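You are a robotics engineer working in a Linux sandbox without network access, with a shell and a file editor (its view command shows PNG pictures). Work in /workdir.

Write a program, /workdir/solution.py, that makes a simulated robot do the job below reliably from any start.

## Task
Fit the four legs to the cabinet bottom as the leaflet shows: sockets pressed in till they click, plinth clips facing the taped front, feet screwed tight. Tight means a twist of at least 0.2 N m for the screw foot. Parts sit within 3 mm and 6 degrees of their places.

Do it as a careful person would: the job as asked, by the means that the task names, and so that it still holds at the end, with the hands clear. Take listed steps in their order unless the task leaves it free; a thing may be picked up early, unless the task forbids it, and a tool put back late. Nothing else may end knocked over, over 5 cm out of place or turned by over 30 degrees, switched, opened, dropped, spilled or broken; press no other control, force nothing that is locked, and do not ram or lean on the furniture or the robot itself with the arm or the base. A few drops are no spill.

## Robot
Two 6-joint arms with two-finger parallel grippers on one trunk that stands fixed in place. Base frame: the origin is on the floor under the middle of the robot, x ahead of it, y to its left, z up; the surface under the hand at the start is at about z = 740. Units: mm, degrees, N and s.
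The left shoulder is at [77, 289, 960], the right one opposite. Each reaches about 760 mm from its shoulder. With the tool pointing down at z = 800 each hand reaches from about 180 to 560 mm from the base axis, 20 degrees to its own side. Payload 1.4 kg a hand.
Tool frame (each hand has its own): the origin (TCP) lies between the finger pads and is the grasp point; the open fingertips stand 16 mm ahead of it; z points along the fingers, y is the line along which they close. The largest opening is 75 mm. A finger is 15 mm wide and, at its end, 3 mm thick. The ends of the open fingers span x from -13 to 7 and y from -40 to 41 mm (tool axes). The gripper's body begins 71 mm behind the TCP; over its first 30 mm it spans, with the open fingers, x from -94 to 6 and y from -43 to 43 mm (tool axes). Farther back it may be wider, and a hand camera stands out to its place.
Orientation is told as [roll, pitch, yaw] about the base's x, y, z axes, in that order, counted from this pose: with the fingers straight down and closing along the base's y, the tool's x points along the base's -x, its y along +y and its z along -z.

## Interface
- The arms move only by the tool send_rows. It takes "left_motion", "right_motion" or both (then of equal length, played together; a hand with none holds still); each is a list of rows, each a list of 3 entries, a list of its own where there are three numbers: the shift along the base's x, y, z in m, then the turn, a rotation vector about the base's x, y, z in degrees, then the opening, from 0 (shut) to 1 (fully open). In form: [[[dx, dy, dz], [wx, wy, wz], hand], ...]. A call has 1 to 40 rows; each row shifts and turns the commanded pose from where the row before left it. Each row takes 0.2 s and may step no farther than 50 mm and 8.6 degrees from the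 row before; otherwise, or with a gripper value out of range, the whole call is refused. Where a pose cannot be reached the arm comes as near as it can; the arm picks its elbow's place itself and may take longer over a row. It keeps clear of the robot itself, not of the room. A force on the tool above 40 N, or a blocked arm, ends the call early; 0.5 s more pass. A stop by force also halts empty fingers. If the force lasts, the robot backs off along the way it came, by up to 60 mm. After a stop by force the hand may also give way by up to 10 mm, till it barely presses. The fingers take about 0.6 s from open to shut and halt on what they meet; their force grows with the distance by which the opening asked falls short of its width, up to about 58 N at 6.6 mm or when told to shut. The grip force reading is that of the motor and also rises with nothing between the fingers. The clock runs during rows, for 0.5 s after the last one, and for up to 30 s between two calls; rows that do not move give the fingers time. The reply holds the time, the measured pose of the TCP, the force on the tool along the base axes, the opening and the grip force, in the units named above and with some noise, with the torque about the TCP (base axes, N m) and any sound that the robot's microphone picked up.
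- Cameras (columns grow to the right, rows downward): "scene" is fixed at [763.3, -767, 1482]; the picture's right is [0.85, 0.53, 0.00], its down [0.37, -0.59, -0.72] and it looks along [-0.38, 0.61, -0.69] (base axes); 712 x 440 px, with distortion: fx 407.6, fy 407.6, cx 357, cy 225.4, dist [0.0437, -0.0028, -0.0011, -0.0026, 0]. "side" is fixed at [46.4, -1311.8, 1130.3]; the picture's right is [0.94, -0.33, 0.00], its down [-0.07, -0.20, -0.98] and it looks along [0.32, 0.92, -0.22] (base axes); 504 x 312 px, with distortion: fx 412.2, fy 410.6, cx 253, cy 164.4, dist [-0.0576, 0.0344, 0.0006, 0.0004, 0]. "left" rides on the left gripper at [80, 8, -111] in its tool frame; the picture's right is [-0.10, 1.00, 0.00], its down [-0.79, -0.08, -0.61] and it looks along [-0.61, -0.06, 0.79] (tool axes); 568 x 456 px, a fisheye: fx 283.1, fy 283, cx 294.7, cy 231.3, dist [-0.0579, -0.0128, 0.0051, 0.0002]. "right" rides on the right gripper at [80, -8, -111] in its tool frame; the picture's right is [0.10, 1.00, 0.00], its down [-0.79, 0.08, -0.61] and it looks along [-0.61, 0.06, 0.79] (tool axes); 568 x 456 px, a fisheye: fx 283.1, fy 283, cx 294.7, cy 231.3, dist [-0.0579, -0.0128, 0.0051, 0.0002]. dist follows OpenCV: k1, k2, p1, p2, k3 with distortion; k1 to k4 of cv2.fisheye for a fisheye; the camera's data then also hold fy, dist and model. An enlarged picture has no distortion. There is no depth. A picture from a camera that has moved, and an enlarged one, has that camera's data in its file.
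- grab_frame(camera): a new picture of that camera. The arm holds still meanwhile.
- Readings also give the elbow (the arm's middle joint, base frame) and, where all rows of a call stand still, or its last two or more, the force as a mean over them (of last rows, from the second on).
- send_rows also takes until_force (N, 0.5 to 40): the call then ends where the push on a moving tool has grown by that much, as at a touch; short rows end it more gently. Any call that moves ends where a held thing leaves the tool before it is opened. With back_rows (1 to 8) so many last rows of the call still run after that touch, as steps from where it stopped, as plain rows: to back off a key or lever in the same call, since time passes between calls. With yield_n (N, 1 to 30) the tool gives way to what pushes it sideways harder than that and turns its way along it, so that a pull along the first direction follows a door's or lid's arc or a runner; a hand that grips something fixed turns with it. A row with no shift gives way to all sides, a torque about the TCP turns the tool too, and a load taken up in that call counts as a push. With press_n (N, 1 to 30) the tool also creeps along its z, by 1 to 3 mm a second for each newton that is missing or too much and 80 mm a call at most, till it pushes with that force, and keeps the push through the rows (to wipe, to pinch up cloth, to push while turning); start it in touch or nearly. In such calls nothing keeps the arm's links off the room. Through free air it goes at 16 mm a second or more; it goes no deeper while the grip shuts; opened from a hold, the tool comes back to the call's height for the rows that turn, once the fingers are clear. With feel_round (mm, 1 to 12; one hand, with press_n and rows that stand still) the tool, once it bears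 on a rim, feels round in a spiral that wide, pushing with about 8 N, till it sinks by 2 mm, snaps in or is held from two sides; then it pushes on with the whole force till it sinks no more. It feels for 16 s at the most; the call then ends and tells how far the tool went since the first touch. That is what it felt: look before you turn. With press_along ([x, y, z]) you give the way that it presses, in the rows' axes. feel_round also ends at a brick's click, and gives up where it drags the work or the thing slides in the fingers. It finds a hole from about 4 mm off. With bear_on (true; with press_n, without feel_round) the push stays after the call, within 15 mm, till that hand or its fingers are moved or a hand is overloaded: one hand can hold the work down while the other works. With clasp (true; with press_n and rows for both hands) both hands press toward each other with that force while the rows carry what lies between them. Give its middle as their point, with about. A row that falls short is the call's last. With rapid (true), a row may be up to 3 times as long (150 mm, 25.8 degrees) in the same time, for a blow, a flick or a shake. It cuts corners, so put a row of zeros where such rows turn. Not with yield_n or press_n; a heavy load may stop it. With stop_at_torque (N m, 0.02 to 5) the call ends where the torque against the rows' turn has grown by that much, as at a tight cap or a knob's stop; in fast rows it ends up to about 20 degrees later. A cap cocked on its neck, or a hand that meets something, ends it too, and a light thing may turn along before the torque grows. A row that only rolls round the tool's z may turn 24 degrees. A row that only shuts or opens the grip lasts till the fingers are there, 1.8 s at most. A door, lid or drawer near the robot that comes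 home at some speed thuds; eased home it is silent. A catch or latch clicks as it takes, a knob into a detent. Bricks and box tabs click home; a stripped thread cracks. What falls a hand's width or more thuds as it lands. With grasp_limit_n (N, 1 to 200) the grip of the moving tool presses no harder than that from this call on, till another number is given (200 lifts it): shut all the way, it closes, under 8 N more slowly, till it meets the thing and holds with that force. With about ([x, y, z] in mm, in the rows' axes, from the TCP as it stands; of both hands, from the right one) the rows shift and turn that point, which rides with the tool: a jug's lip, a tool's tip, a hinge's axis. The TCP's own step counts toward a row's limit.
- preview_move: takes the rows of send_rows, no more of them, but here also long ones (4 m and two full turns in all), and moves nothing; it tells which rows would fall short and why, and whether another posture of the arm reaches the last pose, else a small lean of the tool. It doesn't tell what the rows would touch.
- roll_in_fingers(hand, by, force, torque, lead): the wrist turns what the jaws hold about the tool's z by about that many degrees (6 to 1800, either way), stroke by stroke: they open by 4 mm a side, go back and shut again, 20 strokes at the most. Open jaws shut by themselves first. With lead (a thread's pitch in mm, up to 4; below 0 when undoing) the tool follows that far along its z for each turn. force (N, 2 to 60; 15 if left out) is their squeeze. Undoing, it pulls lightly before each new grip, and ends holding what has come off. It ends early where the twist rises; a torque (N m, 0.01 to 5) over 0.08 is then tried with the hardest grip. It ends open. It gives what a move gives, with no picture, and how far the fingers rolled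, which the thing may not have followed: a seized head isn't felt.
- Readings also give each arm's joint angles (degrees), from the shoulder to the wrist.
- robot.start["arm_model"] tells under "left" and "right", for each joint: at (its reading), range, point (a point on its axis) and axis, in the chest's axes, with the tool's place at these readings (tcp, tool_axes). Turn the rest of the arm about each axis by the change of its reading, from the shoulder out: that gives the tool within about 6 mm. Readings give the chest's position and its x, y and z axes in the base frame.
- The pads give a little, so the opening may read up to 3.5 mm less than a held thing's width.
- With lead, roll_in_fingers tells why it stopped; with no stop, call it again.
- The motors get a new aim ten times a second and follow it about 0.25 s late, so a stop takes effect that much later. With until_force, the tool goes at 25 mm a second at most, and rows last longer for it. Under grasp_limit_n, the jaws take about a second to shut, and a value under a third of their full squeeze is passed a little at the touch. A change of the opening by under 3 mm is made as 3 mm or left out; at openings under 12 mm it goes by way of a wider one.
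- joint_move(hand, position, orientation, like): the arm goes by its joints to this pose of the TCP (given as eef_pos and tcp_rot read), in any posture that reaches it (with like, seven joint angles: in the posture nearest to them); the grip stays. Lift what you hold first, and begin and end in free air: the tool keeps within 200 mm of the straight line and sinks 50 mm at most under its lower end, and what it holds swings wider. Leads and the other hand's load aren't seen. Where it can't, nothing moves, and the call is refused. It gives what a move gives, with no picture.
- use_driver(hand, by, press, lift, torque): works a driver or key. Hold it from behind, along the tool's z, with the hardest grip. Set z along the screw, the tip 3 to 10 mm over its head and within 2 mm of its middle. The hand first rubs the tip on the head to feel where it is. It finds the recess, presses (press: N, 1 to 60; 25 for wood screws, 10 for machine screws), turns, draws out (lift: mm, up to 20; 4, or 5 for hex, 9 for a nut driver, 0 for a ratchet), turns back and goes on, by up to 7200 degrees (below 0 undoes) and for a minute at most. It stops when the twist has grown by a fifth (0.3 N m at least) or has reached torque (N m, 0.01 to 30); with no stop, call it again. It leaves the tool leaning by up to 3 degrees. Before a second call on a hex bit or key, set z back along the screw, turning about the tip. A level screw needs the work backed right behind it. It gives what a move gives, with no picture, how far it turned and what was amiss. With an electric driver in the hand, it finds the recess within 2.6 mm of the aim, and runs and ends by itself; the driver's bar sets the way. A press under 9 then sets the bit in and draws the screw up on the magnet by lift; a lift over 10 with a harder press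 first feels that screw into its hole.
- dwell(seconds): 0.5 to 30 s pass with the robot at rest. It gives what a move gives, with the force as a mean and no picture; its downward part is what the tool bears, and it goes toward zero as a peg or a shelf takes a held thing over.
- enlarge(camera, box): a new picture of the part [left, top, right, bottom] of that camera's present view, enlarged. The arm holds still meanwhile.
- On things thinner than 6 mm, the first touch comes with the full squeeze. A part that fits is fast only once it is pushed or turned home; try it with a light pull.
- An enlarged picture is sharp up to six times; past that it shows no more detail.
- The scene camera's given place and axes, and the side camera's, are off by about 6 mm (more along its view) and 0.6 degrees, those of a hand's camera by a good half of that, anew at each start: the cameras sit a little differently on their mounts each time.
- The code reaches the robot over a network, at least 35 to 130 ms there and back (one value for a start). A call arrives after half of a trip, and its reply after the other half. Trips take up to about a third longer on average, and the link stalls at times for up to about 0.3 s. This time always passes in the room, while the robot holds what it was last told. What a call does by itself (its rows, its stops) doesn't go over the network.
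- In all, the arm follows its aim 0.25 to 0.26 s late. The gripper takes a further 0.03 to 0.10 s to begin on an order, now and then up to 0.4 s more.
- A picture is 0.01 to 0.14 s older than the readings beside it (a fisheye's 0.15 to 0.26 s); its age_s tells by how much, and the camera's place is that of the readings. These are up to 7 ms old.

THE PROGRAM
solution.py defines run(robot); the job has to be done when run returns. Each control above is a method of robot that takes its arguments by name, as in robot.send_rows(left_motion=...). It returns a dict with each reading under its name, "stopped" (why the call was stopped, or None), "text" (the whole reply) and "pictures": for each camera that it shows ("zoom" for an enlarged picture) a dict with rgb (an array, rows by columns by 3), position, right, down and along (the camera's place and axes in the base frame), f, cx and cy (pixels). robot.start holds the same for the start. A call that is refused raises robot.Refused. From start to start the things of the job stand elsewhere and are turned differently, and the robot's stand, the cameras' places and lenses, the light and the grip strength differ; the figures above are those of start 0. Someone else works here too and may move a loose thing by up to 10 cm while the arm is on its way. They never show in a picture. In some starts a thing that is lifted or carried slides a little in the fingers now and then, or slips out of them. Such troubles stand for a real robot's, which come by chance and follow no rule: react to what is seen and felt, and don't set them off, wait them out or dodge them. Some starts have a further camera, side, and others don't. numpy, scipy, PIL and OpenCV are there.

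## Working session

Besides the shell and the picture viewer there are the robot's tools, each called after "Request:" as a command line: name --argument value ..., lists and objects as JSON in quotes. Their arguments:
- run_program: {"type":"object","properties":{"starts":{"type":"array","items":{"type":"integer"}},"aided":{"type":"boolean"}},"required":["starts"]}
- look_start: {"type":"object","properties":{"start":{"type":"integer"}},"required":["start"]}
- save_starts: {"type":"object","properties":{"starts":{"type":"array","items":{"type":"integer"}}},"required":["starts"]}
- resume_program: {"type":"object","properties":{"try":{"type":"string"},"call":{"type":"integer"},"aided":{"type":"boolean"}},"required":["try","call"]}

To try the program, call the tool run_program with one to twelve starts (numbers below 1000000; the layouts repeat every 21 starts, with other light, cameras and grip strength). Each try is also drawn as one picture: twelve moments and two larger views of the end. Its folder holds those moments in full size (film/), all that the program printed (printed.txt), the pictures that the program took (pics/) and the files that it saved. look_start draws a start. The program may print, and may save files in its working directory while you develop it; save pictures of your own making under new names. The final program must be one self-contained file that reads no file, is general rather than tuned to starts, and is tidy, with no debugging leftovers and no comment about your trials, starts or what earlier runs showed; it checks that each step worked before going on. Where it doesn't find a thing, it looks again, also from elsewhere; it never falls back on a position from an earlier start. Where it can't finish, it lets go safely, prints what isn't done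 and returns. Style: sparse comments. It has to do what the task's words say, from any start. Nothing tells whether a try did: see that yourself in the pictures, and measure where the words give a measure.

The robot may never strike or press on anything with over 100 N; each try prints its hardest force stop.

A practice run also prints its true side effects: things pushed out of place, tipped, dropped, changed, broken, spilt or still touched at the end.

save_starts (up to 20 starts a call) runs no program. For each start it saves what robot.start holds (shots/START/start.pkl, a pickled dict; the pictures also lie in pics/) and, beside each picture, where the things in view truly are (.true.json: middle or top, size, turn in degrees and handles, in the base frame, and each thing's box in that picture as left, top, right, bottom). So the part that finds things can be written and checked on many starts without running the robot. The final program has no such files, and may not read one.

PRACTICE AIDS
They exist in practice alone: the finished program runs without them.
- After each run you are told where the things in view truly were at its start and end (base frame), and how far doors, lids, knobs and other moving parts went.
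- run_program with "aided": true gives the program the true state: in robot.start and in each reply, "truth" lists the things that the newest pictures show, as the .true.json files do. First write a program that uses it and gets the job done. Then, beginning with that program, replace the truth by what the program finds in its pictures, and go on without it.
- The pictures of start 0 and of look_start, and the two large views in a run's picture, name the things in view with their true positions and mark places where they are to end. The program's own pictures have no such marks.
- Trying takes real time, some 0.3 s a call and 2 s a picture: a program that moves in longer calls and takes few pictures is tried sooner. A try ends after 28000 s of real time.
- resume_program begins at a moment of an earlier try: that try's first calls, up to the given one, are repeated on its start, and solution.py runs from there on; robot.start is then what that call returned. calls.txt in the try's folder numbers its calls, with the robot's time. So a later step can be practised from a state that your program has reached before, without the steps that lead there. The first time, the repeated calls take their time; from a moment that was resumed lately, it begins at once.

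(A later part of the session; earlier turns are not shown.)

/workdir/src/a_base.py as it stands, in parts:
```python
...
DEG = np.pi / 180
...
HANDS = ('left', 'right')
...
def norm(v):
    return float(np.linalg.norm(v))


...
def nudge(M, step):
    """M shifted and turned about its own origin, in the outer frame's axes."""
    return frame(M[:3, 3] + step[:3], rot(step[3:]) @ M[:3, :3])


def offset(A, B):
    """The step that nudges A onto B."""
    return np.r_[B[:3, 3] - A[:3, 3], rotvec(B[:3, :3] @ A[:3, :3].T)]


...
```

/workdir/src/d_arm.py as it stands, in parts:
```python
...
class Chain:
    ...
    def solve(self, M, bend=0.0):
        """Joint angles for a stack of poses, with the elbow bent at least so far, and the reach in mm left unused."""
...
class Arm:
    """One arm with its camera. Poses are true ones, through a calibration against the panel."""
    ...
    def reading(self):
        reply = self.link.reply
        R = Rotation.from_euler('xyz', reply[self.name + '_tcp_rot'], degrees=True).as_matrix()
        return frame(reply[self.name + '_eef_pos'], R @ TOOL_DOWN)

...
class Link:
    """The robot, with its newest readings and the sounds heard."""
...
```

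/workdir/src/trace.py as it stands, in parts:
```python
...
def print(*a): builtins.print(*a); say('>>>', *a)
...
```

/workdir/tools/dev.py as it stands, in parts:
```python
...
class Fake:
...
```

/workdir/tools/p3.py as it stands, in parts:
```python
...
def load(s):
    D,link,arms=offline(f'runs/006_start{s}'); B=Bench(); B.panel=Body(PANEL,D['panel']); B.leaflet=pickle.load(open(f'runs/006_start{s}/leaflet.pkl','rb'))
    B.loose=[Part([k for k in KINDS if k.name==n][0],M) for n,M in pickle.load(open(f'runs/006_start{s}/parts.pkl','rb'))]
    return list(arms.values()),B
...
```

Request:
run_program --starts '[0,4,7,13,17,19]' --aided true

```text
start 0: the program ran to its end; ended at 566 s after 273 calls; force stops 0; side effects: none; picture: runs/016_start0/film.png
truly, at the start (base frame, mm): bottom panel middle [453.0, 1.0, 749.0], turned 175.0 degrees; leg tube middle [432.0, -347.0, 797.0], turned -41.0 degrees; leg tube middle [278.0, -217.0, 788.0], turned -80.0 degrees; leg tube middle [639.0, -334.0, 756.0], turned -91.0 degrees; leg tube middle [651.0, -264.0, 756.0], turned 79.0 degrees; plinth clip middle [359.0, 352.0, 759.0], turned -81.0 degrees; plinth clip middle [373.0, 258.0, 759.0], turned -81.0 degrees; leg socket middle [549.0, 382.0, 770.0], turned -81.0 degrees; leg socket middle [564.0, 288.0, 770.0], turned -81.0 degrees; leg socket middle [452.0, 367.0, 770.0], turned -81.0 degrees; leg socket middle [461.0, 257.0, 770.0], turned 50.0 degrees; screw foot middle [306.0, -317.0, 771.0], turned 141.0 degrees; screw foot middle [391.0, -449.0, 764.0], turned -176.0 degrees; screw foot middle [504.0, -322.0, 771.0], turned 105.0 degrees; screw foot middle [526.0, -501.0, 762.0], turned -140.0 degrees; socket board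 middle [469.0, 309.0, 750.0], turned -81.0 degrees
truly, at the end (base frame, mm): bottom panel middle [454.0, 0.0, 749.0], turned 175.0 degrees; leg tube middle [432.0, -347.0, 797.0], turned -41.0 degrees; leg tube middle [278.0, -217.0, 788.0], turned -80.0 degrees; leg tube middle [639.0, -334.0, 756.0], turned -91.0 degrees; leg tube middle [651.0, -264.0, 756.0], turned 79.0 degrees; plinth clip middle [359.0, 352.0, 759.0], turned -81.0 degrees; plinth clip middle [373.0, 258.0, 759.0], turned -81.0 degrees; leg socket middle [537.0, -111.0, 767.0], turned 175.0 degrees; leg socket middle [354.0, -96.0, 767.0], turned 175.0 degrees; leg socket middle [371.0, 112.0, 767.0], turned 175.0 degrees; leg socket middle [554.0, 96.0, 767.0], turned -5.0 degrees; screw foot middle [306.0, -317.0, 771.0], turned 141.0 degrees; screw foot middle [391.0, -449.0, 764.0], turned -176.0 degrees; screw foot middle [504.0, -322.0, 771.0], turned 105.0 degrees; screw foot middle [526.0, -501.0, 762.0], turned -140.0 degrees; leg board middle [435.0, -310.0, 749.0], turned -90.0 degrees
tube at (-92, -104): it is not where it was.
tube at (-92, -104): it is not where it was.
tube at (-92, -104): it is not where it was.
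tube at (-92, -104): it is not where it was.
tube at (-92, -104): it is not where it was.
tube at (-92, -104): it is not where it was.
tube at (-92, -104): it is not where it was.
Giving up: the tube at (-92, -104) could not be fitted.
Not done: tube at (-92, -104), tube at (92, -104), tube at (-92, 104), tube at (92, 104), clip at (-92, -104), clip at (92, -104), foot at (-92, -104), foot at (92, -104), foot at (-92, 104), foot at (92, 104)

start 4: the program ran to its end; ended at 1002 s after 517 calls; force stops 0; side effects: none; picture: runs/016_start4/film.png
truly, at the start (base frame, mm): bottom panel middle [455.0, -19.0, 749.0], turned -81.0 degrees; leg tube middle [340.0, -254.0, 797.0], turned -90.0 degrees; leg tube middle [404.0, -254.0, 797.0], turned -90.0 degrees; leg tube middle [468.0, -255.0, 797.0], turned -90.0 degrees; leg tube middle [554.0, -305.0, 797.0], turned -134.0 degrees; plinth clip middle [362.0, 332.0, 759.0], turned -76.0 degrees; plinth clip middle [385.0, 240.0, 759.0], turned -76.0 degrees; leg socket middle [586.0, 377.0, 767.0], turned 10.0 degrees; leg socket middle [572.0, 286.0, 770.0], turned -76.0 degrees; leg socket middle [481.0, 354.0, 770.0], turned 82.0 degrees; leg socket middle [477.0, 263.0, 770.0], turned -76.0 degrees; screw foot middle [313.0, -358.0, 771.0], turned 81.0 degrees; screw foot middle [402.0, -400.0, 771.0], turned -90.0 degrees; screw foot middle [468.0, -335.0, 771.0], turned -90.0 degrees; screw foot middle [476.0, -469.0, 764.0], turned 165.0 degrees; leg board middle [435.0, -319.0, 749.0], turned -90.0 degrees
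truly, at the end (base frame, mm): bottom panel middle [455.0, -19.0, 749.0], turned -81.0 degrees; leg tube middle [545.0, 87.0, 810.0], turned -21.0 degrees; leg tube middle [366.0, -126.0, 810.0], turned -82.0 degrees; leg tube middle [339.0, 56.0, 810.0], turned -81.0 degrees; leg tube middle [452.0, -25.0, 777.0], turned 79.0 degrees; plinth clip middle [334.0, 55.0, 796.0], turned -80.0 degrees; plinth clip middle [360.0, -127.0, 796.0], turned -82.0 degrees; leg socket middle [339.0, 56.0, 767.0], turned -81.0 degrees; leg socket middle [544.0, 87.0, 767.0], turned -81.0 degrees; leg socket middle [366.0, -126.0, 767.0], turned 99.0 degrees; leg socket middle [571.0, -95.0, 767.0], turned -81.0 degrees; screw foot middle [313.0, -358.0, 771.0], turned 81.0 degrees; screw foot middle [402.0, -400.0, 771.0], turned -90.0 degrees; screw foot middle [445.0, -92.0, 785.0], turned 170.0 degrees; screw foot middle [476.0, -469.0, 764.0], turned 165.0 degrees; leg board middle [435.0, -319.0, 749.0], turned -90.0 degrees
socket at (-92, 104): the grasp missed.
socket at (-92, -104): the grasp missed.
clip at (-92, -104): the seat does not show where it was.
foot at (92, 104): it lies differently in the fingers.
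foot at (92, 104): the foot does not turn with the fingers.
foot at (92, 104): the foot does not turn with the fingers.
foot at (92, 104): the foot does not turn with the fingers.
foot at (92, 104): the foot does not turn with the fingers.
foot at (92, 104): the foot does not turn with the fingers.
foot at (92, 104): the foot does not turn with the fingers.
foot at (92, 104): it is not on its leg.
foot at (92, 104): it is not where it was.
foot at (92, 104): it lies differently in the fingers.
foot at (92, 104): it is not where it was.
foot at (92, 104): the grasp missed.
foot at (92, 104): the grasp missed.
foot at (92, 104): the grasp missed.
foot at (92, 104): it is not where it was.
foot at (92, 104): the grasp missed.
foot at (92, 104): the grasp missed.
OUT OF PATIENCE
Not done: foot at (-92, -104), foot at (92, -104), foot at (-92, 104), foot at (92, 104)

start 7: the program ran to its end; ended at 719 s after 410 calls; force stops 0; side effects: none; picture: runs/016_start7/film.png
truly, at the start (base frame, mm): bottom panel middle [539.0, 3.0, 749.0], turned -87.0 degrees; leg tube middle [389.0, -245.0, 797.0], turned -90.0 degrees; leg tube middle [453.0, -321.0, 797.0], turned -165.0 degrees; leg tube middle [327.0, -241.0, 788.0], turned -107.0 degrees; leg tube middle [701.0, -247.0, 756.0], turned 89.0 degrees; plinth clip middle [426.0, 360.0, 759.0], turned -85.0 degrees; plinth clip middle [434.0, 266.0, 759.0], turned -85.0 degrees; leg socket middle [618.0, 378.0, 770.0], turned -85.0 degrees; leg socket middle [626.0, 283.0, 770.0], turned -85.0 degrees; leg socket middle [505.0, 382.0, 770.0], turned 136.0 degrees; leg socket middle [529.0, 274.0, 770.0], turned -85.0 degrees; screw foot middle [351.0, -389.0, 771.0], turned -49.0 degrees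; screw foot middle [489.0, -405.0, 771.0], turned -179.0 degrees; screw foot middle [518.0, -325.0, 771.0], turned -90.0 degrees; screw foot middle [518.0, -518.0, 762.0], turned -169.0 degrees; leg board middle [485.0, -310.0, 749.0], turned -90.0 degrees
truly, at the end (base frame, mm): bottom panel middle [547.0, 1.0, 749.0], turned -89.0 degrees; leg tube middle [389.0, -245.0, 797.0], turned -90.0 degrees; leg tube middle [453.0, -321.0, 797.0], turned -165.0 degrees; leg tube middle [327.0, -241.0, 788.0], turned -107.0 degrees; leg tube middle [701.0, -247.0, 756.0], turned 89.0 degrees; plinth clip middle [426.0, 360.0, 759.0], turned -85.0 degrees; plinth clip middle [434.0, 266.0, 759.0], turned -85.0 degrees; leg socket middle [618.0, 378.0, 770.0], turned -85.0 degrees; leg socket middle [626.0, 283.0, 770.0], turned -85.0 degrees; leg socket middle [653.0, -90.0, 768.0], turned 91.0 degrees; leg socket middle [652.0, 94.0, 771.0], turned -89.0 degrees; screw foot middle [351.0, -389.0, 771.0], turned -49.0 degrees; screw foot middle [489.0, -405.0, 771.0], turned -179.0 degrees; screw foot middle [518.0, -325.0, 771.0], turned -90.0 degrees; screw foot middle [518.0, -518.0, 762.0], turned -169.0 degrees; leg board middle [485.0, -310.0, 749.0], turned -90.0 degrees
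socket at (92, 104): the grasp missed.
socket at (-92, 104): the grasp missed.
OUT OF PATIENCE
Not done: socket at (-92, -104), socket at (92, -104), socket at (-92, 104), tube at (-92, -104), tube at (92, -104), tube at (-92, 104), tube at (92, 104), clip at (-92, -104), clip at (92, -104), foot at (-92, -104), foot at (92, -104), foot at (-92, 104), foot at (92, 104)

start 13: the program ran to its end; ended at 1698 s after 832 calls; force stops 0; side effects: none; picture: runs/016_start13/film.png
truly, at the start (base frame, mm): bottom panel middle [535.0, 52.0, 749.0], turned -104.0 degrees; leg tube middle [389.0, -195.0, 797.0], turned -90.0 degrees; leg tube middle [535.0, -311.0, 797.0], turned -97.0 degrees; leg tube middle [484.0, -252.0, 797.0], turned 9.0 degrees; leg tube middle [678.0, -206.0, 788.0], turned -136.0 degrees; plinth clip middle [387.0, 405.0, 759.0], turned -85.0 degrees; plinth clip middle [395.0, 310.0, 759.0], turned -85.0 degrees; leg socket middle [579.0, 423.0, 770.0], turned -85.0 degrees; leg socket middle [587.0, 328.0, 770.0], turned -85.0 degrees; leg socket middle [481.0, 414.0, 770.0], turned -85.0 degrees; leg socket middle [490.0, 319.0, 770.0], turned -85.0 degrees; screw foot middle [386.0, -275.0, 771.0], turned -90.0 degrees; screw foot middle [452.0, -341.0, 771.0], turned -90.0 degrees; screw foot middle [646.0, -313.0, 764.0], turned -121.0 degrees; screw foot middle [560.0, -468.0, 762.0], turned -88.0 degrees; leg board middle [485.0, -260.0, 749.0], turned -90.0 degrees
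truly, at the end (base frame, mm): bottom panel middle [539.0, 51.0, 749.0], turned -104.0 degrees; leg tube middle [663.0, 116.0, 810.0], turned -44.0 degrees; leg tube middle [618.0, -64.0, 811.0], turned -104.0 degrees; leg tube middle [459.0, 165.0, 810.0], turned 17.0 degrees; leg tube middle [417.0, -14.0, 810.0], turned -104.0 degrees; plinth clip middle [411.0, -13.0, 796.0], turned -103.0 degrees; plinth clip middle [453.0, 166.0, 796.0], turned -102.0 degrees; leg socket middle [618.0, -63.0, 768.0], turned -104.0 degrees; leg socket middle [662.0, 116.0, 767.0], turned -104.0 degrees; leg socket middle [459.0, 165.0, 767.0], turned -104.0 degrees; leg socket middle [417.0, -13.0, 767.0], turned 76.0 degrees; screw foot middle [663.0, 116.0, 862.0], turned -38.0 degrees; screw foot middle [459.0, 165.0, 862.0], turned -30.0 degrees; screw foot middle [646.0, -313.0, 764.0], turned -121.0 degrees; screw foot middle [618.0, -65.0, 863.0], turned -28.0 degrees; socket board middle [495.0, 354.0, 750.0], turned -85.0 degrees
socket at (-92, 104): the grasp missed.
socket at (-92, 104): the grasp missed.
socket at (-92, 104): the grasp missed.
socket at (-92, 104): the grasp missed.
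clip at (-92, -104): the seat does not show where it was.
clip at (92, -104): it is not where it was.
foot at (-92, -104): it is not on its leg.
OUT OF PATIENCE
Not done: foot at (-92, -104), foot at (92, -104)

start 17: the program ran to its end; ended at 530 s after 246 calls; force stops 0; side effects: none; picture: runs/016_start17/film.png
truly, at the start (base frame, mm): bottom panel middle [535.0, 11.0, 749.0], turned -93.0 degrees; leg tube middle [396.0, -249.0, 797.0], turned -6.0 degrees; leg tube middle [503.0, -245.0, 797.0], turned -90.0 degrees; leg tube middle [439.0, -379.0, 797.0], turned 179.0 degrees; leg tube middle [714.0, -170.0, 788.0], turned 52.0 degrees; plinth clip middle [460.0, 379.0, 759.0], turned -97.0 degrees; plinth clip middle [448.0, 285.0, 759.0], turned -97.0 degrees; leg socket middle [702.0, 363.0, 763.0], turned -106.0 degrees; leg socket middle [668.0, 232.0, 767.0], turned -59.0 degrees; leg socket middle [554.0, 367.0, 770.0], turned -97.0 degrees; leg socket middle [542.0, 272.0, 770.0], turned -97.0 degrees; screw foot middle [637.0, -341.0, 771.0], turned 5.0 degrees; screw foot middle [518.0, -451.0, 762.0], turned 130.0 degrees; screw foot middle [550.0, -330.0, 771.0], turned 26.0 degrees; screw foot middle [615.0, -519.0, 762.0], turned -72.0 degrees; leg board middle [535.0, -310.0, 749.0], turned -90.0 degrees
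truly, at the end (base frame, mm): bottom panel middle [537.0, 12.0, 749.0], turned -93.0 degrees; leg tube middle [396.0, -249.0, 797.0], turned -6.0 degrees; leg tube middle [503.0, -245.0, 797.0], turned -90.0 degrees; leg tube middle [439.0, -379.0, 797.0], turned 179.0 degrees; leg tube middle [714.0, -170.0, 788.0], turned 52.0 degrees; plinth clip middle [460.0, 379.0, 759.0], turned -97.0 degrees; plinth clip middle [448.0, 285.0, 759.0], turned -97.0 degrees; leg socket middle [702.0, 363.0, 763.0], turned -106.0 degrees; leg socket middle [438.0, 109.0, 767.0], turned -93.0 degrees; leg socket middle [646.0, 98.0, 767.0], turned -93.0 degrees; leg socket middle [636.0, -86.0, 767.0], turned -93.0 degrees; screw foot middle [637.0, -341.0, 771.0], turned 5.0 degrees; screw foot middle [518.0, -451.0, 762.0], turned 130.0 degrees; screw foot middle [550.0, -330.0, 771.0], turned 26.0 degrees; screw foot middle [615.0, -519.0, 762.0], turned -72.0 degrees; leg board middle [535.0, -310.0, 749.0], turned -90.0 degrees
socket at (92, -104): none can be reached.
socket at (92, -104): none can be reached.
socket at (92, -104): none can be reached.
socket at (92, -104): none can be reached.
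socket at (92, -104): none can be reached.
socket at (92, -104): none can be reached.
socket at (92, -104): none can be reached.
Giving up: the socket at (92, -104) could not be fitted.
Not done: socket at (92, -104), tube at (-92, -104), tube at (92, -104), tube at (-92, 104), tube at (92, 104), clip at (-92, -104), clip at (92, -104), foot at (-92, -104), foot at (92, -104), foot at (-92, 104), foot at (92, 104)

start 19: the program ran to its end; ended at 566 s after 278 calls; force stops 0; side effects: none; picture: runs/016_start19/film.png
truly, at the start (base frame, mm): bottom panel middle [421.0, -10.0, 749.0], turned -178.0 degrees; leg tube middle [227.0, -237.0, 788.0], turned -117.0 degrees; leg tube middle [353.0, -245.0, 797.0], turned -90.0 degrees; leg tube middle [227.0, -293.0, 788.0], turned -177.0 degrees; leg tube middle [582.0, -245.0, 756.0], turned -95.0 degrees; plinth clip middle [308.0, 370.0, 759.0], turned -97.0 degrees; plinth clip middle [297.0, 275.0, 759.0], turned -97.0 degrees; leg socket middle [500.0, 346.0, 770.0], turned -97.0 degrees; leg socket middle [488.0, 252.0, 770.0], turned -97.0 degrees; leg socket middle [402.0, 358.0, 770.0], turned -97.0 degrees; leg socket middle [391.0, 264.0, 770.0], turned -97.0 degrees; screw foot middle [264.0, -383.0, 771.0], turned -37.0 degrees; screw foot middle [352.0, -391.0, 771.0], turned -90.0 degrees; screw foot middle [418.0, -325.0, 771.0], turned -90.0 degrees; screw foot middle [451.0, -456.0, 764.0], turned 178.0 degrees; leg board middle [385.0, -310.0, 749.0], turned -90.0 degrees
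truly, at the end (base frame, mm): bottom panel middle [422.0, -12.0, 749.0], turned -178.0 degrees; leg tube middle [227.0, -237.0, 788.0], turned -117.0 degrees; leg tube middle [517.0, -113.0, 810.0], turned -119.0 degrees; leg tube middle [227.0, -293.0, 788.0], turned -177.0 degrees; leg tube middle [582.0, -245.0, 756.0], turned -95.0 degrees; plinth clip middle [308.0, 370.0, 759.0], turned -97.0 degrees; plinth clip middle [297.0, 275.0, 759.0], turned -97.0 degrees; leg socket middle [517.0, -113.0, 767.0], turned -178.0 degrees; leg socket middle [327.0, 89.0, 767.0], turned -178.0 degrees; leg socket middle [511.0, 95.0, 767.0], turned -178.0 degrees; leg socket middle [333.0, -118.0, 767.0], turned -178.0 degrees; screw foot middle [264.0, -383.0, 771.0], turned -37.0 degrees; screw foot middle [352.0, -391.0, 771.0], turned -90.0 degrees; screw foot middle [418.0, -325.0, 771.0], turned -90.0 degrees; screw foot middle [451.0, -456.0, 764.0], turned 178.0 degrees; socket board middle [403.0, 298.0, 750.0], turned -97.0 degrees
tube at (-92, -104): it is not where it was.
tube at (-92, -104): it is not where it was.
tube at (-92, -104): it is not where it was.
tube at (-92, -104): it is not where it was.
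tube at (-92, -104): it is not where it was.
tube at (-92, -104): it is not where it was.
tube at (-92, -104): it is not where it was.
Giving up: the tube at (-92, -104) could not be fitted.
Not done: tube at (-92, -104), tube at (92, -104), tube at (92, 104), clip at (-92, -104), clip at (92, -104), foot at (-92, -104), foot at (92, -104), foot at (-92, 104), foot at (92, 104)
```

```bash
cd /workdir; head -62 runs/016_start0/dev.txt | cut -c1-175; grep -h END runs/016_start*/dev.txt
```

```text
  25   50 calibrated left 12 0.76 (455.0 20.0 758.0 y172.0 l0.0)
  35   66 survey (1,) c(379 377 l1) c(389 283 l1) s(475 387 l0) s(582 301 l0) s(478 276 l0) s(572 396 l0)
  60  123 calibrated right 12 0.94 (455.0 20.0 758.0 y172.0 l0.0)
  70  139 survey (-1,) c(379 377 l1) c(389 283 l1) s(475 387 l0) s(582 301 l0) s(478 276 l0) s(572 396 l0) f(368 -426 l75) f(290 -289 l1) f(488 -305 l1) f(500 -485 l1) t(638 -
  73  149 panel [0.3 0.3 0.  0.  0.  0.1] 0.99
  73  149 == socket (-92, -104) real 312
  73  149  choose (478.3 276.2 761.3 y46.7 l0.5) l(476 275 784 h17 t25 r0 room120) w38 cpu 0.1
  75  153  loose [ 0.6  0.6  1.5 -0.2 -0.2 -0.1] 0.91 TRUE d[-17.8 -19.8  -1.3] y50.0 t0
  75  153  choose (478.9 276.8 762.8 y46.6 l0.5) l(476 276 786 h17 t26 r0 room120) w38 cpu 0.0
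  78  157  reach True [ 0.5  1.2 -0.5  0.2 -0.   0.3]
  79  159  squeeze True F[0.1 0.6 1.1] T0.00 w37.1
  80  161  dest (True, '(560.8 110.6 758.0 y-7.9 l0.0)', 'l(559 112 780 h-38 t25 r0 room45)') cpu 0.0
  82  164  load False [-0.5  0.   0.3  0.6  0.5  0.6] 0.88 TRUE d[ -7.5 -13.7  -0.7] y-5.0 t1
  82  164  seat [ 0.8 -1.1 -1.   0.   0.  -0.3] 0.95 [ 0.3 -0.6 -0.6 -0.2  0.  -0.3]
  87  171  sink True [ 0.1  0.3 12.8  0.  -0.1 -0. ] -> [-2.1  0.6  6.1 -0.1 -0.1  0. ] calls 2 F[ 4.2 -2.3  8.5] T0.01 w37.1
  89  174    ! None snap
  89  174  press True [-5.6  2.7 -1.8  0.1  0.6  0.2] F[-5.3  1.9 18.9] T-0.08 w37.1
  89  174  release (-87.0 -105.0 -2.8 y179.9 l0.6) F[-5.3  1.9 18.9] T-0.08 w37.1
  91  178  fitted [ 0.4 -0.5  1.5 -0.3 -0.6  0. ] 0.95 TRUE d[ -8.  -14.1  -1. ] y-5.0 t0
  91  178 == socket (-92, 104) real 379
  91  178  choose (572.3 395.5 762.4 y95.1 l0.2) l(571 394 784 h65 t45 r-0 room66) w38 cpu 0.1
  93  184  loose [ 0.1  1.2  0.5  0.5 -0.3  0.6] 0.93 TRUE d[-23.3 -14.6  -1.5] y-81.0 t0
  93  184  choose (572.3 396.7 763.0 y95.7 l0.4) l(571 395 785 h66 t45 r-0 room65) w38 cpu 0.0
  96  188  reach True [ 0.2 -0.7  0.9 -0.   0.  -0.4]
  97  190  squeeze True F[-1.6  0.5  1.1] T-0.02 w37.1
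  98  192  dest (True, '(532.0 -95.4 758.0 y-7.9 l0.0)', 'l(530 -94 779 h-38 t45 r0 room33)') cpu 0.0
 100  197  load False [ 1.  -0.1 -0.6  0.1  0.9  0.1] 0.73 TRUE d[  5.3 -15.5  -0.4] y176.0 t0
 100  197  seat [-1.4  1.1  0.1  0.   0.   0.1] 0.94 [-1.5  0.9 -0.1  0.  -0.2  0.1]
 103  201  sink True [-0.1  0.1 13.   0.3  0.1 -0.3] -> [-1.5  0.9  3.4  0.2  0.1 -0.3] calls 2 F[0.  1.2 8.9] T-0.20 w37.1
 104  203    ! stopped in row 4 (left hand): the arm was blocked; the commanded pose is now the measured  
 105  205  press False [-0.5 -0.1  3.4 -0.1 -0.4 -0.5] F[-5.8  6.4  4.1] T-0.05 w37.1
 105  205  release (-90.0 103.3 3.6 y179.6 l0.4) F[-5.8  6.4  4.1] T-0.05 w37.1
 107  208  fitted [-0.2 -0.3  5.5 -0.6 -1.4  0.1] 0.95 TRUE d[  4.4 -15.3  -1. ] y175.0 t1
 107  208  choose (531.8 -95.8 763.5 y-7.8 l1.5) r(529 -97 786 h22 t21 r-1 room64) w38 cpu 0.1
 110  218  loose [-0.1  0.9 -0.4  0.1  0.1  0.1] 0.95 TRUE d[  4.4 -16.2  -0.6] y175.0 t1
 110  218  choose (531.8 -94.9 763.1 y-7.8 l1.4) r(529 -96 786 h22 t21 r-1 room64) w38 cpu 0.0
 113  223  reach True [-0.  -0.9  0.  -0.3  0.2  0.2]
 114  224  squeeze True F[-1.3  0.   0.4] T0.00 w37.1
 116  227    ! None snap
 116  227  press True [-4.6 -0.2 -3.9 -0.9  0.1  0.8] F[-0.2  0.6 19.3] T-0.07 w37.1
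 116  227  release (-87.5 104.8 -3.9 y-179.2 l0.9) F[-0.2  0.6 19.3] T-0.07 w37.1
 118  230  fitted [-0.   0.7  1.6 -0.5 -0.9  0.2] 0.95 TRUE d[  5.1 -16.4  -1.1] y175.0 t1
 118  230 == socket (92, -104) real 490
 118  230  choose (475.4 386.5 761.3 y95.5 l0.3) l(472 386 783 h5 t5 r0 room83) w38 cpu 0.1
 121  239  loose [ 0.3  1.1  1.7  0.1 -0.1  0.3] 0.92 TRUE d[-23.6 -20.6  -1.5] y-81.0 t0
 121  239  choose (475.7 387.6 763.0 y95.8 l0.4) l(473 387 785 h6 t5 r0 room83) w38 cpu 0.0
 124  244  reach True [-0.2  1.2 -0.1  0.4 -0.  -0.1]
 125  245  squeeze True F[ 0.6 -0.3  1.8] T0.02 w37.1
 126  246  dest (True, '(378.5 136.0 758.0 y-7.9 l0.0)', 'l(379 140 779 h-98 t5 r0 room92)') cpu 0.0
 128  251  load False [-0.3  0.1  0.3  0.2  0.3  0.1] 0.77 TRUE d[ -9.6 -23.9  -0.9] y175.0 t1
 128  251  seat [ 0.7 -1.1  1.2  0.   0.   0.2] 0.90 [ 1.1 -0.8  1.2 -0.   0.   0.2]
 140  273  sink True [ 0.5 -0.7 16.  -0.1 -0.6 -0.2] -> [-0.5 -1.1  5.1 -0.4 -0.1 -0.3] calls 3 F[ 2.5 -1.3  8.6] T-0.04 w37.1
 142  276    ! None snap
 142  276  press True [-0.4  0.2 -1.2 -0.1  0.4 -0.3] F[-4.5  1.5 19.2] T-0.01 w37.1
 142  276  release (91.6 -103.2 0.0 y180.0 l0.4) F[-4.5  1.5 19.2] T-0.01 w37.1
 144  279  fitted [ 1.2 -1.4  1.9 -0.2  0.1 -0.1] 0.80 TRUE d[ -8.8 -22.6  -1.4] y175.0 t0
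 144  279 == socket (92, 104) real 612
 144  279  choose (581.6 301.2 762.1 y95.3 l0.3) l(579 301 785 h5 t20 r-0 room56) w38 cpu 0.0
 146  285  loose [ 0.7  1.   0.3  0.4 -0.4  0.4] 0.94 TRUE d[-18.2 -14.2  -1. ] y-81.0 t0
 146  285  choose (582.3 302.2 762.5 y95.7 l0.4) l(579 302 785 h6 t20 r0 room56) w38 cpu 0.0
 150  291  reach True [ 0.9 -0.4  3.4 -0.1  0.  -0.4]
 151  292  squeeze True F[ 1.8 -0.4  1. ] T0.02 w37.1
 273  566 END real 1141
 832 1698 END real 4473
 246  530 END real 1143
 278  566 END real 1205
 517 1002 END real 2104
 410  719 END real 1513
```

```bash
cd /workdir && grep -A7 "== tube (-92, -104)" runs/016_start0/dev.txt | cut -c1-175;  grep -A4 "== tube (-92, -104)" runs/016_start19/dev.txt | cut -c1-175; cat tools/mont.py; ls runs/016_start0/*loose* | tail -8;  ls runs/016_start19/*loose* | tail -8
```

```text
 185  349 == tube (-92, -104) real 768
 185  349  choose (268.1 -187.9 739.8 y-20.8 l0.4) l(267 -185 800 h-81 t35 r0 room62) w32 cpu 0.9
 188  361  loose [-0.2  0.7  0.5 -0.   0.5 57.1] 0.33 TRUE d[ 10.1 -30.1  -0.3] y-80.0 t0
 188  361 >>> tube at (-92, -104): it is not where it was.
 199  382 survey (-1, 15) c(379 377 l1) c(389 283 l1) f(368 -426 l75) f(290 -289 l1) f(488 -305 l1) f(500 -485 l1) t(638 -255 l90) t(414 -326 l0) t(621 -324 l90) t(268 -187 l0
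 199  382  choose (268.2 -187.0 739.6 y-24.8 l0.4) l(268 -185 800 h-85 t35 r0 room60) w32 cpu 1.1
 202  395  loose [-0.3 -0.2  0.6 -0.3  0.4  1.5] 0.36 TRUE d[ 10.1 -30.1  -0.2] y-80.0 t0
 202  395 >>> tube at (-92, -104): it is not where it was.
 190  347 == tube (-92, -104) real 801
 190  347  choose (240.0 -237.8 740.1 y7.9 l0.3) l(239 -235 801 h-82 t30 r0 room45) w32 cpu 0.8
 193  358  loose [-0.7 -0.2  0.7 -0.2  0.3 -4.1] 0.40 TRUE d[-12.3   0.8  -0.9] y-117.0 t0
 193  358 >>> tube at (-92, -104): it is not where it was.
 204  380 survey (-1, 15) c(289 276 l0) c(297 371 l0) f(472 -449 l72) f(371 -387 l1) f(434 -320 l0) f(282 -383 l0) t(595 -234 l90) t(242 -294 l0) t(240 -238 l0)
import sys,cv2,numpy as np
def mont(files,cols,out,scale=1.0):
    ims=[cv2.imread(f) if isinstance(f,str) else f for f in files]
    ims=[i for i in ims if i is not None]
    ims=[cv2.resize(i,None,fx=scale,fy=scale,interpolation=cv2.INTER_CUBIC if scale>1 else cv2.INTER_AREA) for i in ims]
    h=max(i.shape[0] for i in ims); w=max(i.shape[1] for i in ims)
    rows=(len(ims)+cols-1)//cols
    M=np.zeros((rows*h,cols*w,3),np.uint8)
    for k,i in enumerate(ims):
        M[k//cols*h:k//cols*h+i.shape[0],k%cols*w:k%cols*w+i.shape[1]]=i
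    cv2.imwrite(out,M)
if __name__=='__main__':
    mont(sys.argv[4:],int(sys.argv[2]),sys.argv[1],float(sys.argv[3]))
runs/016_start0/s0174_loose.jpg
runs/016_start0/s0188_loose.jpg
runs/016_start0/s0202_loose.jpg
runs/016_start0/s0216_loose.jpg
runs/016_start0/s0230_loose.jpg
runs/016_start0/s0244_loose.jpg
runs/016_start0/s0258_loose.jpg
runs/016_start0/s0272_loose.jpg
runs/016_start19/s0171_loose.jpg
runs/016_start19/s0193_loose.jpg
runs/016_start19/s0207_loose.jpg
runs/016_start19/s0221_loose.jpg
runs/016_start19/s0235_loose.jpg
runs/016_start19/s0249_loose.jpg
runs/016_start19/s0263_loose.jpg
runs/016_start19/s0277_loose.jpg
```

```bash
cd /workdir && python3 tools/mont.py /tmp/m.png 3 0.75 runs/016_start0/s0188_loose.jpg runs/016_start19/s0193_loose.jpg runs/016_start19/s0171_loose.jpg; for s in 0 4 7 13 17 19; do echo start $s; grep -E "==| loose| load| seat| fitted" runs/016_start$s/dev.txt | awk '/==/{k=$4;next} {for(i=4;i<=NF;i++) if($i ~ /^[01]\.[0-9][0-9]$/){a[k" "$3]=a[k" "$3]" "substr($i,3);break}} END{for(x in a) print "  "x":"a[x]}' | sort; done
```

```text
start 0
  socket fitted: 95 95 95 80 65 80
  socket load: 88 73 77 83
  socket loose: 91 93 95 92 94 81
  socket seat: 95 94 90 88
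  tube loose: 33 36 36 35 35 37 35
start 4
  clip fitted: 85 89
  clip load: 90 91 93
  clip loose: 89 88
  clip seat: 89 30 39
  foot fitted: 82 92 83 82 83 81 80 85 90 82 80 84 81 06
  foot load: 85 84 46 54 39
  foot loose: 81 86 62 10 63 37 57 83 79 07 68 65
  foot seat: 86
  socket fitted: 86 96 95 93 67
  socket load: 70 91 84 77
  socket loose: 87 96 91 94 84 83 85
  socket seat: 95 93 86 80
  tube fitted: 85 79 74 74
  tube load: 72 63 63 54
  tube loose: 90 55 75 80
  tube seat: 94 95 94 93
start 7
  socket fitted: 93 92 92 93 95 95 95 95 95 95 68 68 68 70 67 67 64 60 64 64 66 65 67 67 66 72 72 70
  socket load: 87 85 82
  socket loose: 89 83 95 90 90 90 86 95 95 95 94 95 95 70 70 69 69 69 68 66 64 69 65 65 65 68 70 68 69 71 69 69
  socket seat: 71 88
start 13
  clip fitted: 87 84
  clip load: 93 92 93
  clip loose: 91 11 91
  clip seat: 34 26 80
  foot fitted: 70 77 79 77 88 79 81 87 62 19
  foot load: 76 72 76
  foot loose: 79 79 88 89
  foot seat: 75 85 90
  socket fitted: 95 95 95 94 94 95 94 95 94 94 94 93 93 92 90 94 94 93 92 82 96
  socket load: 87 85 94 95
  socket loose: 95 95 95 94 95 94 94 95 92 94 94 92 92 92 91 92 93 93 93 94 94 91 91 93 92
  socket seat: 97 90 96 95
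  tube fitted: 78 85 89 79
  tube load: 68 77 65 61
  tube loose: 62 85 84 92
  tube seat: 92 91 95 95
start 17
  socket fitted: 95 93 94 96 64
  socket load: 81 83 88 69
  socket loose: 94 93 94 90 72 81
  socket seat: 95 71 72
start 19
  socket fitted: 96 96 96 96 96
  socket load: 83 95 85 95
  socket loose: 91 95 95 96 96
  socket seat: 93 96 92 88
  tube fitted: 90
  tube load: 79
  tube loose: 80 40 43 42 41 44 40 41
  tube seat: 95
```

View /tmp/m.png

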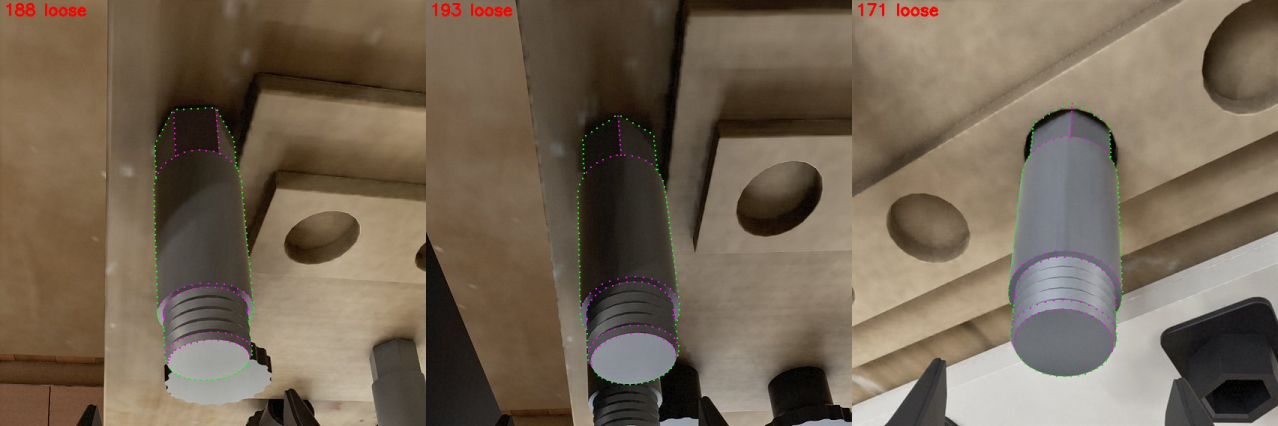

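```bash
cd /workdir && sed -n '6,200p' runs/016_start7/dev.txt | grep -v -E "choose|squeeze True|release" | sed 's/TRUE d\[[^]]*\]//; s/stopped in row//; s/; the commanded.*//' | cut -c1-140 | head -64
```

```text
  73  163 == socket (92, 104) real 342
  75  169  loose [ 0.  -1.   0.7 -0.8 -0.2 -0.2] 0.89  y136.0 t0
  78  176  reach True [-0.8 -1.2  0.3 -0.   0.2 -0.4]
  80  179  dest (False, '(441.0 -11.9 768.3 y107.0 l23.3)', 'l(439 -2 788 h-101 t15 r11 room104)') cpu 1.9
  82  185  load False [-1.   0.4 -0.4 -0.4  0.1 -0.3] 0.87  y108.0 t23
  88  202  loose [ 1.7 -0.4  0.4  0.4  0.2 -0. ] 0.83  y108.0 t23
  90  206  reach True [-0.1  0.   0.5 -0.1  0.  -0.2]
  92  209  dest (True, '(652.2 -93.1 758.0 y92.0 l0.0)', 'r(651 -95 779 h62 t50 r0 room13)') cpu 0.0
  94  212  load False [ 0.3 -0.   0.1  0.1  0.2  0.1] 0.85  y92.0 t1
  94  212  seat [ 0.4  0.6 -0.2  0.   0.  -0. ] 0.71 [ 0.5  0.6  0.   0.1  0.  -0. ]
 100  221  sink True [-0.3  0.  13.6  0.   0.3 -0.1] -> [-1.8 -1.9  2.9 -0.9  0.7 -0.2] calls 2 F[-7.4 -1.2  8.4] T0.11 w37.1
 101  223    !  4 (right hand): the arm was blocked
 102  225  press False [-0.4 -0.8  3.6 -0.6 -0.1 -0. ] F[3.9 1.1 5.1] T0.06 w37.1
 104  228  fitted [ 0.6  1.1  5.1  0.3 -0.5  0.3] 0.93  y93.0 t1
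 106  233  loose [ 0.1  0.6 -0.3 -0.2 -0.  -0. ] 0.95  y93.0 t1
 110  239  reach False [ 2.3  3.   5.9  0.3 -0.4  0.3]
 111  242 >>> socket at (92, 104): the grasp missed.
 113  247  loose [-0.3 -0.7  0.   0.1  0.1  0. ] 0.90  y93.0 t1
 116  252  reach True [ 0.2 -0.  -2.  -0.1  0.4 -0.1]
 118  255    !  4 (right hand): the arm was blocked
 119  257  press False [ 0.1  0.7  3.4 -0.1  1.   0.1] F[-12.2  -2.6   5.1] T0.07 w37.1
 121  260  fitted [1.1 1.1 5.4 0.2 0.2 0.4] 0.92  y93.0 t0
 123  262  loose [-0.  -0.4 -0.2  0.  -0.   0. ] 0.90  y93.0 t0
 126  267  reach True [-2.2 -1.2 -1.7 -0.   0.4  0. ]
 128  271    !  4 (right hand): the arm was blocked
 129  272  press False [0.9 0.3 2.9 0.1 0.5 0.4] F[-1.3  1.1  3.5] T-0.01 w37.1
 131  276  fitted [1.6 1.1 4.2 0.1 0.5 0.4] 0.92  y93.0 t1
 133  277  loose [-0.7  0.4 -1.   0.   0.1  0.1] 0.90  y93.0 t1
 136  282  reach True [ 0.4 -2.   3.7 -0.  -0.4  0.2]
 139  287    !  4 (right hand): the arm was blocked
 140  289  press True [1.  0.6 0.8 0.1 2.  1. ] F[0.1 1.  4.1] T-0.19 w37.1
 142  292  fitted [1.4 1.7 2.7 0.2 2.  0.5] 0.93  y93.0 t2
 142  292 == socket (-92, 104) real 616
 145  301  loose [-0.9 -1.2  1.7 -0.4 -0.1  0. ] 0.86  y-85.0 t0
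 147  305  reach True [ 1.8  1.4 -0.3  0.2 -0.3 -0.2]
 149  308  dest (True, '(645.6 90.7 758.0 y92.0 l0.0)', 'l(645 91 780 h2 t40 r-0 room32)') cpu 0.0
 151  311  load False [ 0.9 -0.1 -0.3  0.3  1.6 -0.2] 0.82  y-87.0 t1
 151  311  seat [-0.5  1.9  1.   0.   0.   0.3] 0.88 [-0.   1.5  0.4  0.2 -0.1  0.3]
 156  319  sink True [-0.2  0.3 14.   0.2 -0.5 -0.2] -> [-0.9 -0.8  2.6 -0.4  0.9 -0.2] calls 2 F[1.2 0.1 7.9] T-0.01 w37.1
 157  321    !  4 (left hand): the arm was blocked
 158  323  press False [ 0.2 -1.   2.9 -0.6  1.  -0.3] F[ 0.1 -0.7  4. ] T0.00 w37.1
 160  326  fitted [ 1.1  1.2  6.8 -0.5  0.   0.3] 0.95  y-87.0 t1
 162  327  loose [ 0.2  1.4 -0.4  0.1 -0.1  0.1] 0.95  y-87.0 t1
 164  331  reach True [ 1.1 -0.6  2.5  0.   0.1 -0.4]
 166  335    !  4 (left hand): the arm was blocked
 167  337  press False [ 1.2  0.9  5.2 -0.5  0.5 -0.2] F[ 1.3 -0.7  3.8] T0.01 w37.1
 169  340  fitted [ 1.7  1.6  6.5 -0.5  0.5  0.2] 0.95  y-87.0 t1
 171  341  loose [ 0.  -0.5 -0.1  0.  -0.  -0.1] 0.95  y-87.0 t1
 173  345  reach True [ 2.4  1.5  3.4  0.5 -0.3  0.2]
 175  348    !  4 (left hand): the arm was blocked
 176  350  press False [ 1.7  1.6  5.  -0.1  0.8 -0. ] F[ 2.8 -0.8  4.5] T0.04 w37.4
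 178  353  fitted [ 2.5  1.2  6.  -1.6  0.7  0.2] 0.95  y-87.0 t2
 180  355  loose [ 0.3  0.9 -0.1  0.   0.  -0. ] 0.95  y-87.0 t2
 183  360  reach True [0.9 0.1 3.3 0.  0.1 0.1]
 185  363    !  4 (left hand): the arm was blocked
 186  365  press False [ 3.1  1.6  4.4 -1.1  1.5 -0.1] F[ 2.1 -0.7  4.7] T0.03 w37.1
 188  368  fitted [ 3.6  1.5  5.8 -1.6  1.3  0.2] 0.95  y-87.0 t2
 190  370  loose [-0.1 -0.   0.8 -0.3 -0.1  0.2] 0.94  y-87.0 t2
 193  375  reach True [-0.6 -0.1 -1.8  0.3  0.6 -0. ]
 195  378    !  4 (left hand): the arm was blocked
 196  380  press False [ 3.   1.7  5.2 -1.5  2.2  0.3] F[0.3 0.8 4.1] T0.02 w37.1
 198  383  fitted [ 3.9  1.7  5.7 -1.7  1.8  0.1] 0.95  y-87.0 t3
 200  385  loose [-0.1  0.2 -0.4  0.   0.   0.1] 0.95  y-87.0 t3
 202  389  reach True [-1.5  0.2 -2.8  0.4  0.5 -0.5]
```

```bash
cd /workdir && cat > /tmp/t.py <<'E'
exec(open('/workdir/tools/dev.py').read())
# lead (command - measured) at the end of each call, and at blocked stops
for s in (0,4,7,13,17,19):
    L=pickle.load(open(f'runs/016_start{s}/log.pkl','rb')); st=pickle.load(open(sorted(glob.glob(f'runs/016_start{s}/state*.pkl'))[0],'rb'))['start']
    link=Link(Fake(st)); A={h:Arm(link,h) for h in HANDS}; cmd={h:A[h].reading() for h in HANDS}; best=(0,)
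    for n,name,k,r in L:
        if name!='send_rows': continue
        h='left' if 'left_motion' in k else 'right'; a=A[h]; link.reply=r; rows=k[h+'_motion']
        if r['stopped']: rows=rows[:int(r['stopped'].split('row ')[1].split()[0])]
        for d,w,g in rows: cmd[h]=nudge(cmd[h],np.r_[np.array(d)*1000,np.array(w)*DEG])
        e=offset(a.reading(),cmd[h]); dq=(a.chain.solve(cmd[h])[0]-a.chain.solve(a.reading())[0])/DEG
        if r['stopped'] and 'blocked' in r['stopped'] or norm(e[:3])>48 and not r['stopped']: print(s,n,'BLOCK' if r['stopped'] else 'ok   ','%d/%d'%(len(rows),len(k[h+'_motion'])),'%.0f mm %.1f deg'%(norm(e[:3]),norm(e[3:])/DEG),dq.round(1),r[h+'_ft_force'],r.get('heard',''))
        if r['stopped']: cmd[h]=a.reading()
E
python3 /tmp/t.py | awk '{k=$1$3; if(c[k]++<7) print}'
```

```text
0 87 ok    4/4 51 mm 8.5 deg [ 0.   3.2  1.4  3.8 -0.1  0.3] [4.2, -2.3, 8.5] 
0 88 ok    4/4 85 mm 13.5 deg [-0.1  5.3  3.1  5.1 -0.3  0.3] [-5.8, 4.0, 13.9] 
0 89 ok    4/4 111 mm 17.9 deg [ 0.2  6.9  4.2  6.8 -0.1  0.5] [-5.3, 1.9, 18.9] snap
0 103 ok    4/4 84 mm 13.0 deg [ 0.   4.   1.9  7.1 -0.1  0.8] [0.0, 1.2, 8.9] 
0 104 BLOCK 4/4 146 mm 22.4 deg [ 0.   6.7  4.3 11.5 -0.9  0.8] [2.0, -1.0, -0.4] 
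0 115 ok    4/4 81 mm 13.1 deg [-0.1  5.2  2.9  5.  -0.7 -0.3] [2.6, 0.4, 15.0] 
0 116 ok    4/4 104 mm 17.0 deg [-0.   6.7  4.   6.3 -0.5 -0.4] [-0.2, 0.6, 19.3] snap
0 165 ok    4/4 62 mm 10.3 deg [-0.6  4.9  1.6  3.5  0.1  0.8] [-0.2, 0.1, 15.2] 
0 169 BLOCK 4/4 150 mm 22.6 deg [-0.6 11.3  6.2  5.   2.   0.1] [0.7, -0.6, 1.5] snap
4 86 ok    4/4 79 mm 12.9 deg [ 0.2  4.1  0.5  8.3  1.1 -0.3] [-6.7, 4.3, 7.1] 
4 87 BLOCK 4/4 143 mm 22.7 deg [-0.1  7.   2.7 13.1  1.9 -0.5] [-0.9, 0.9, -1.3] 
4 97 ok    4/4 98 mm 15.6 deg [-0.1  6.1  2.9  6.6 -1.3 -0.1] [-1.3, -1.1, 13.1] 
4 98 BLOCK 4/4 136 mm 22.4 deg [-0.1  7.9  4.3 10.1 -2.1 -0.5] [4.6, 1.7, 0.2] snap
4 127 ok    4/4 79 mm 12.2 deg [0.5 3.8 4.6 3.8 0.  0.3] [3.0, -1.8, 15.8] 
4 128 ok    4/4 103 mm 16.0 deg [ 0.7  5.3  5.8  5.  -0.3  0.2] [-0.8, -0.2, 20.4] snap
4 144 ok    4/4 70 mm 10.0 deg [0.3 3.3 5.1 1.6 0.6 0. ] [-1.3, 1.4, 14.8] 
4 145 ok    4/4 92 mm 13.5 deg [ 0.4  4.6  6.5  2.4  1.1 -0.1] [-0.7, -0.3, 19.8] snap
4 172 ok    4/4 74 mm 14.2 deg [0.3 1.8 2.8 9.4 2.5 0. ] [-5.5, 3.5, 17.5] 
7 100 ok    4/4 71 mm 11.0 deg [ 0.1  3.5  2.2  4.9  3.  -0.1] [-7.4, -1.2, 8.4] 
7 101 BLOCK 4/4 130 mm 20.8 deg [ 0.3  7.1  2.5 10.3  6.4 -0.2] [2.3, -0.5, 0.1] 
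7 118 BLOCK 4/4 126 mm 18.4 deg [0.  5.9 5.3 6.5 4.9 0. ] [3.1, 0.0, -0.1] 
7 128 BLOCK 4/4 133 mm 20.0 deg [ 0.   6.1  5.1  8.3  5.  -0.2] [0.3, -0.7, 0.2] 
7 138 ok    4/4 119 mm 17.2 deg [-0.1  4.8  6.4  5.5  4.7 -0.3] [-10.5, -1.8, 16.5] 
7 139 BLOCK 4/4 168 mm 25.6 deg [-0.3  8.4  5.6 10.8  8.3 -0.9] [-3.4, -0.7, 0.2] 
7 156 ok    4/4 74 mm 11.1 deg [-0.2  3.1  3.   4.8 -1.2 -0. ] [1.2, 0.1, 7.9] 
7 157 BLOCK 4/4 132 mm 20.5 deg [-0.2  6.6  3.9  9.9 -2.4  0.3] [-0.9, 0.3, -0.8] 
7 166 BLOCK 4/4 125 mm 19.4 deg [-0.1  6.   4.4  8.8 -1.8 -0.8] [-0.9, 0.5, -0.1] 
7 175 BLOCK 4/4 126 mm 19.2 deg [-0.1  5.9  4.8  8.4 -1.  -0.3] [-0.2, 0.3, 0.0] 
7 331 ok    4/4 116 mm 17.4 deg [-0.5  5.7  4.3  7.1  4.1 -0.7] [-11.9, 3.2, 17.0] 
7 366 ok    4/4 116 mm 16.6 deg [ 0.2  5.2  5.9  5.1  4.3 -0.2] [-6.9, 2.3, 15.6] 
13 84 ok    4/4 79 mm 12.3 deg [-0.   4.5  0.8  7.   0.2 -0.1] [5.9, -2.6, 8.6] 
13 85 BLOCK 4/4 141 mm 22.3 deg [-0.2  7.8  2.3 12.2  0.3 -0.3] [-1.7, 0.8, -1.1] 
13 94 BLOCK 4/4 136 mm 21.0 deg [ 0.2  6.   4.8 10.1  0.3  0.1] [-2.0, 1.4, 0.8] 
13 104 BLOCK 5/5 139 mm 21.3 deg [ 0.   6.6  4.5 10.2 -0.1  0.1] [-1.2, 1.2, 0.4] 
13 118 BLOCK 4/4 134 mm 20.6 deg [ 0.1  6.2  4.6  9.8  0.5 -0.1] [-2.9, 1.5, -0.1] 
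13 134 BLOCK 4/4 133 mm 20.4 deg [ 0.1  6.5  4.1  9.9  0.3 -0.3] [-0.4, 0.2, -1.1] 
13 144 BLOCK 4/4 131 mm 20.0 deg [-0.   6.2  4.4  9.4  0.5  0.3] [-2.1, 2.6, 0.2] 
13 154 BLOCK 5/5 135 mm 20.4 deg [ 0.2  5.8  5.   9.6  0.2 -0.3] [0.3, -0.3, -0.1] 
13 193 ok    4/4 126 mm 19.5 deg [ 0.2  5.9  3.6 10.1  0.4  0.2] [-10.2, 2.4, 17.0] 
13 281 ok    4/4 88 mm 12.9 deg [-0.1  2.9  4.1  5.9 -0.4  0.1] [6.8, -4.9, 7.8] 
13 327 ok    4/4 64 mm 8.9 deg [-0.3  4.4  4.4 -0.   0.7 -0.2] [-0.5, -0.7, 22.2] snap
13 351 ok    4/4 50 mm 8.4 deg [-0.6  4.5  0.9  2.1 -3.8 -0.7] [2.1, -2.7, 14.1] 
13 352 ok    4/4 69 mm 11.0 deg [-0.7  5.8  2.2  2.  -4.7 -0.6] [2.7, -2.6, 18.5] snap
13 374 ok    4/4 69 mm 10.1 deg [-0.1  2.1  4.2  3.7  0.3  0.4] [-2.0, 0.7, 8.4] 
17 103 ok    4/4 76 mm 11.6 deg [-0.1  3.3  3.1  5.3 -0.9  0.6] [-9.3, 3.7, 9.5] 
17 104 BLOCK 4/4 134 mm 20.6 deg [ 0.1  6.4  4.6  9.6 -1.7  0.3] [1.5, -0.6, -0.2] 
17 114 BLOCK 4/4 136 mm 21.6 deg [ 0.1  7.1  2.3 12.2 -1.7  0.2] [1.6, -0.8, -0.2] 
17 123 BLOCK 5/5 137 mm 20.8 deg [ 0.2  6.1  4.9  9.7 -1.3  0.4] [2.8, -1.8, -0.6] snap
17 160 ok    4/4 63 mm 9.7 deg [ 0.1  2.7  2.6  4.5  1.4 -0.3] [0.8, 0.3, 6.7] 
17 161 ok    4/4 109 mm 17.0 deg [ 0.2  5.   4.5  7.4  3.  -0.3] [-2.9, 0.2, 13.5] 
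17 162 BLOCK 4/4 154 mm 24.8 deg [ 0.2  7.7  5.  11.9  5.1 -0.5] [1.8, 0.8, -2.2] snap
17 182 ok    4/4 49 mm 9.9 deg [-0.1  1.9  1.8  5.3  2.   1.2] [-1.3, 1.9, 9.9] 
17 183 ok    4/4 85 mm 17.2 deg [-0.   2.9  3.  10.   4.5  1.3] [-0.2, 1.2, 14.8] snap
19 86 ok    4/4 78 mm 12.3 deg [-0.   3.8  1.8  6.6 -0.5 -0.1] [2.2, -2.0, 9.5] 
19 87 BLOCK 4/4 136 mm 21.1 deg [ 0.1  6.5  4.4 10.1 -1.3 -0.2] [-0.1, 0.1, -0.2] 
19 98 ok    4/4 69 mm 10.7 deg [ 0.1  5.   2.8  2.8 -0.2  0.7] [-0.4, -0.8, 14.0] 
19 99 ok    4/4 89 mm 14.4 deg [-0.   6.6  3.1  4.6 -0.1  0.6] [-0.2, 0.3, 19.6] snap
19 124 ok    4/4 61 mm 8.9 deg [ 0.   4.8  2.4  1.6 -0.2  0.4] [-3.3, 1.5, 14.9] 
19 125 ok    4/4 82 mm 11.7 deg [-0.1  5.9  4.   1.8 -0.5  0.3] [0.6, 0.0, 20.4] snap
19 145 ok    4/4 61 mm 9.0 deg [-0.1  4.9  2.   2.1  0.6  0.2] [0.9, -0.8, 16.2] 
19 146 ok    4/4 81 mm 12.1 deg [-0.   6.4  3.   2.8  0.5  0.2] [0.9, -3.1, 19.6] snap
```

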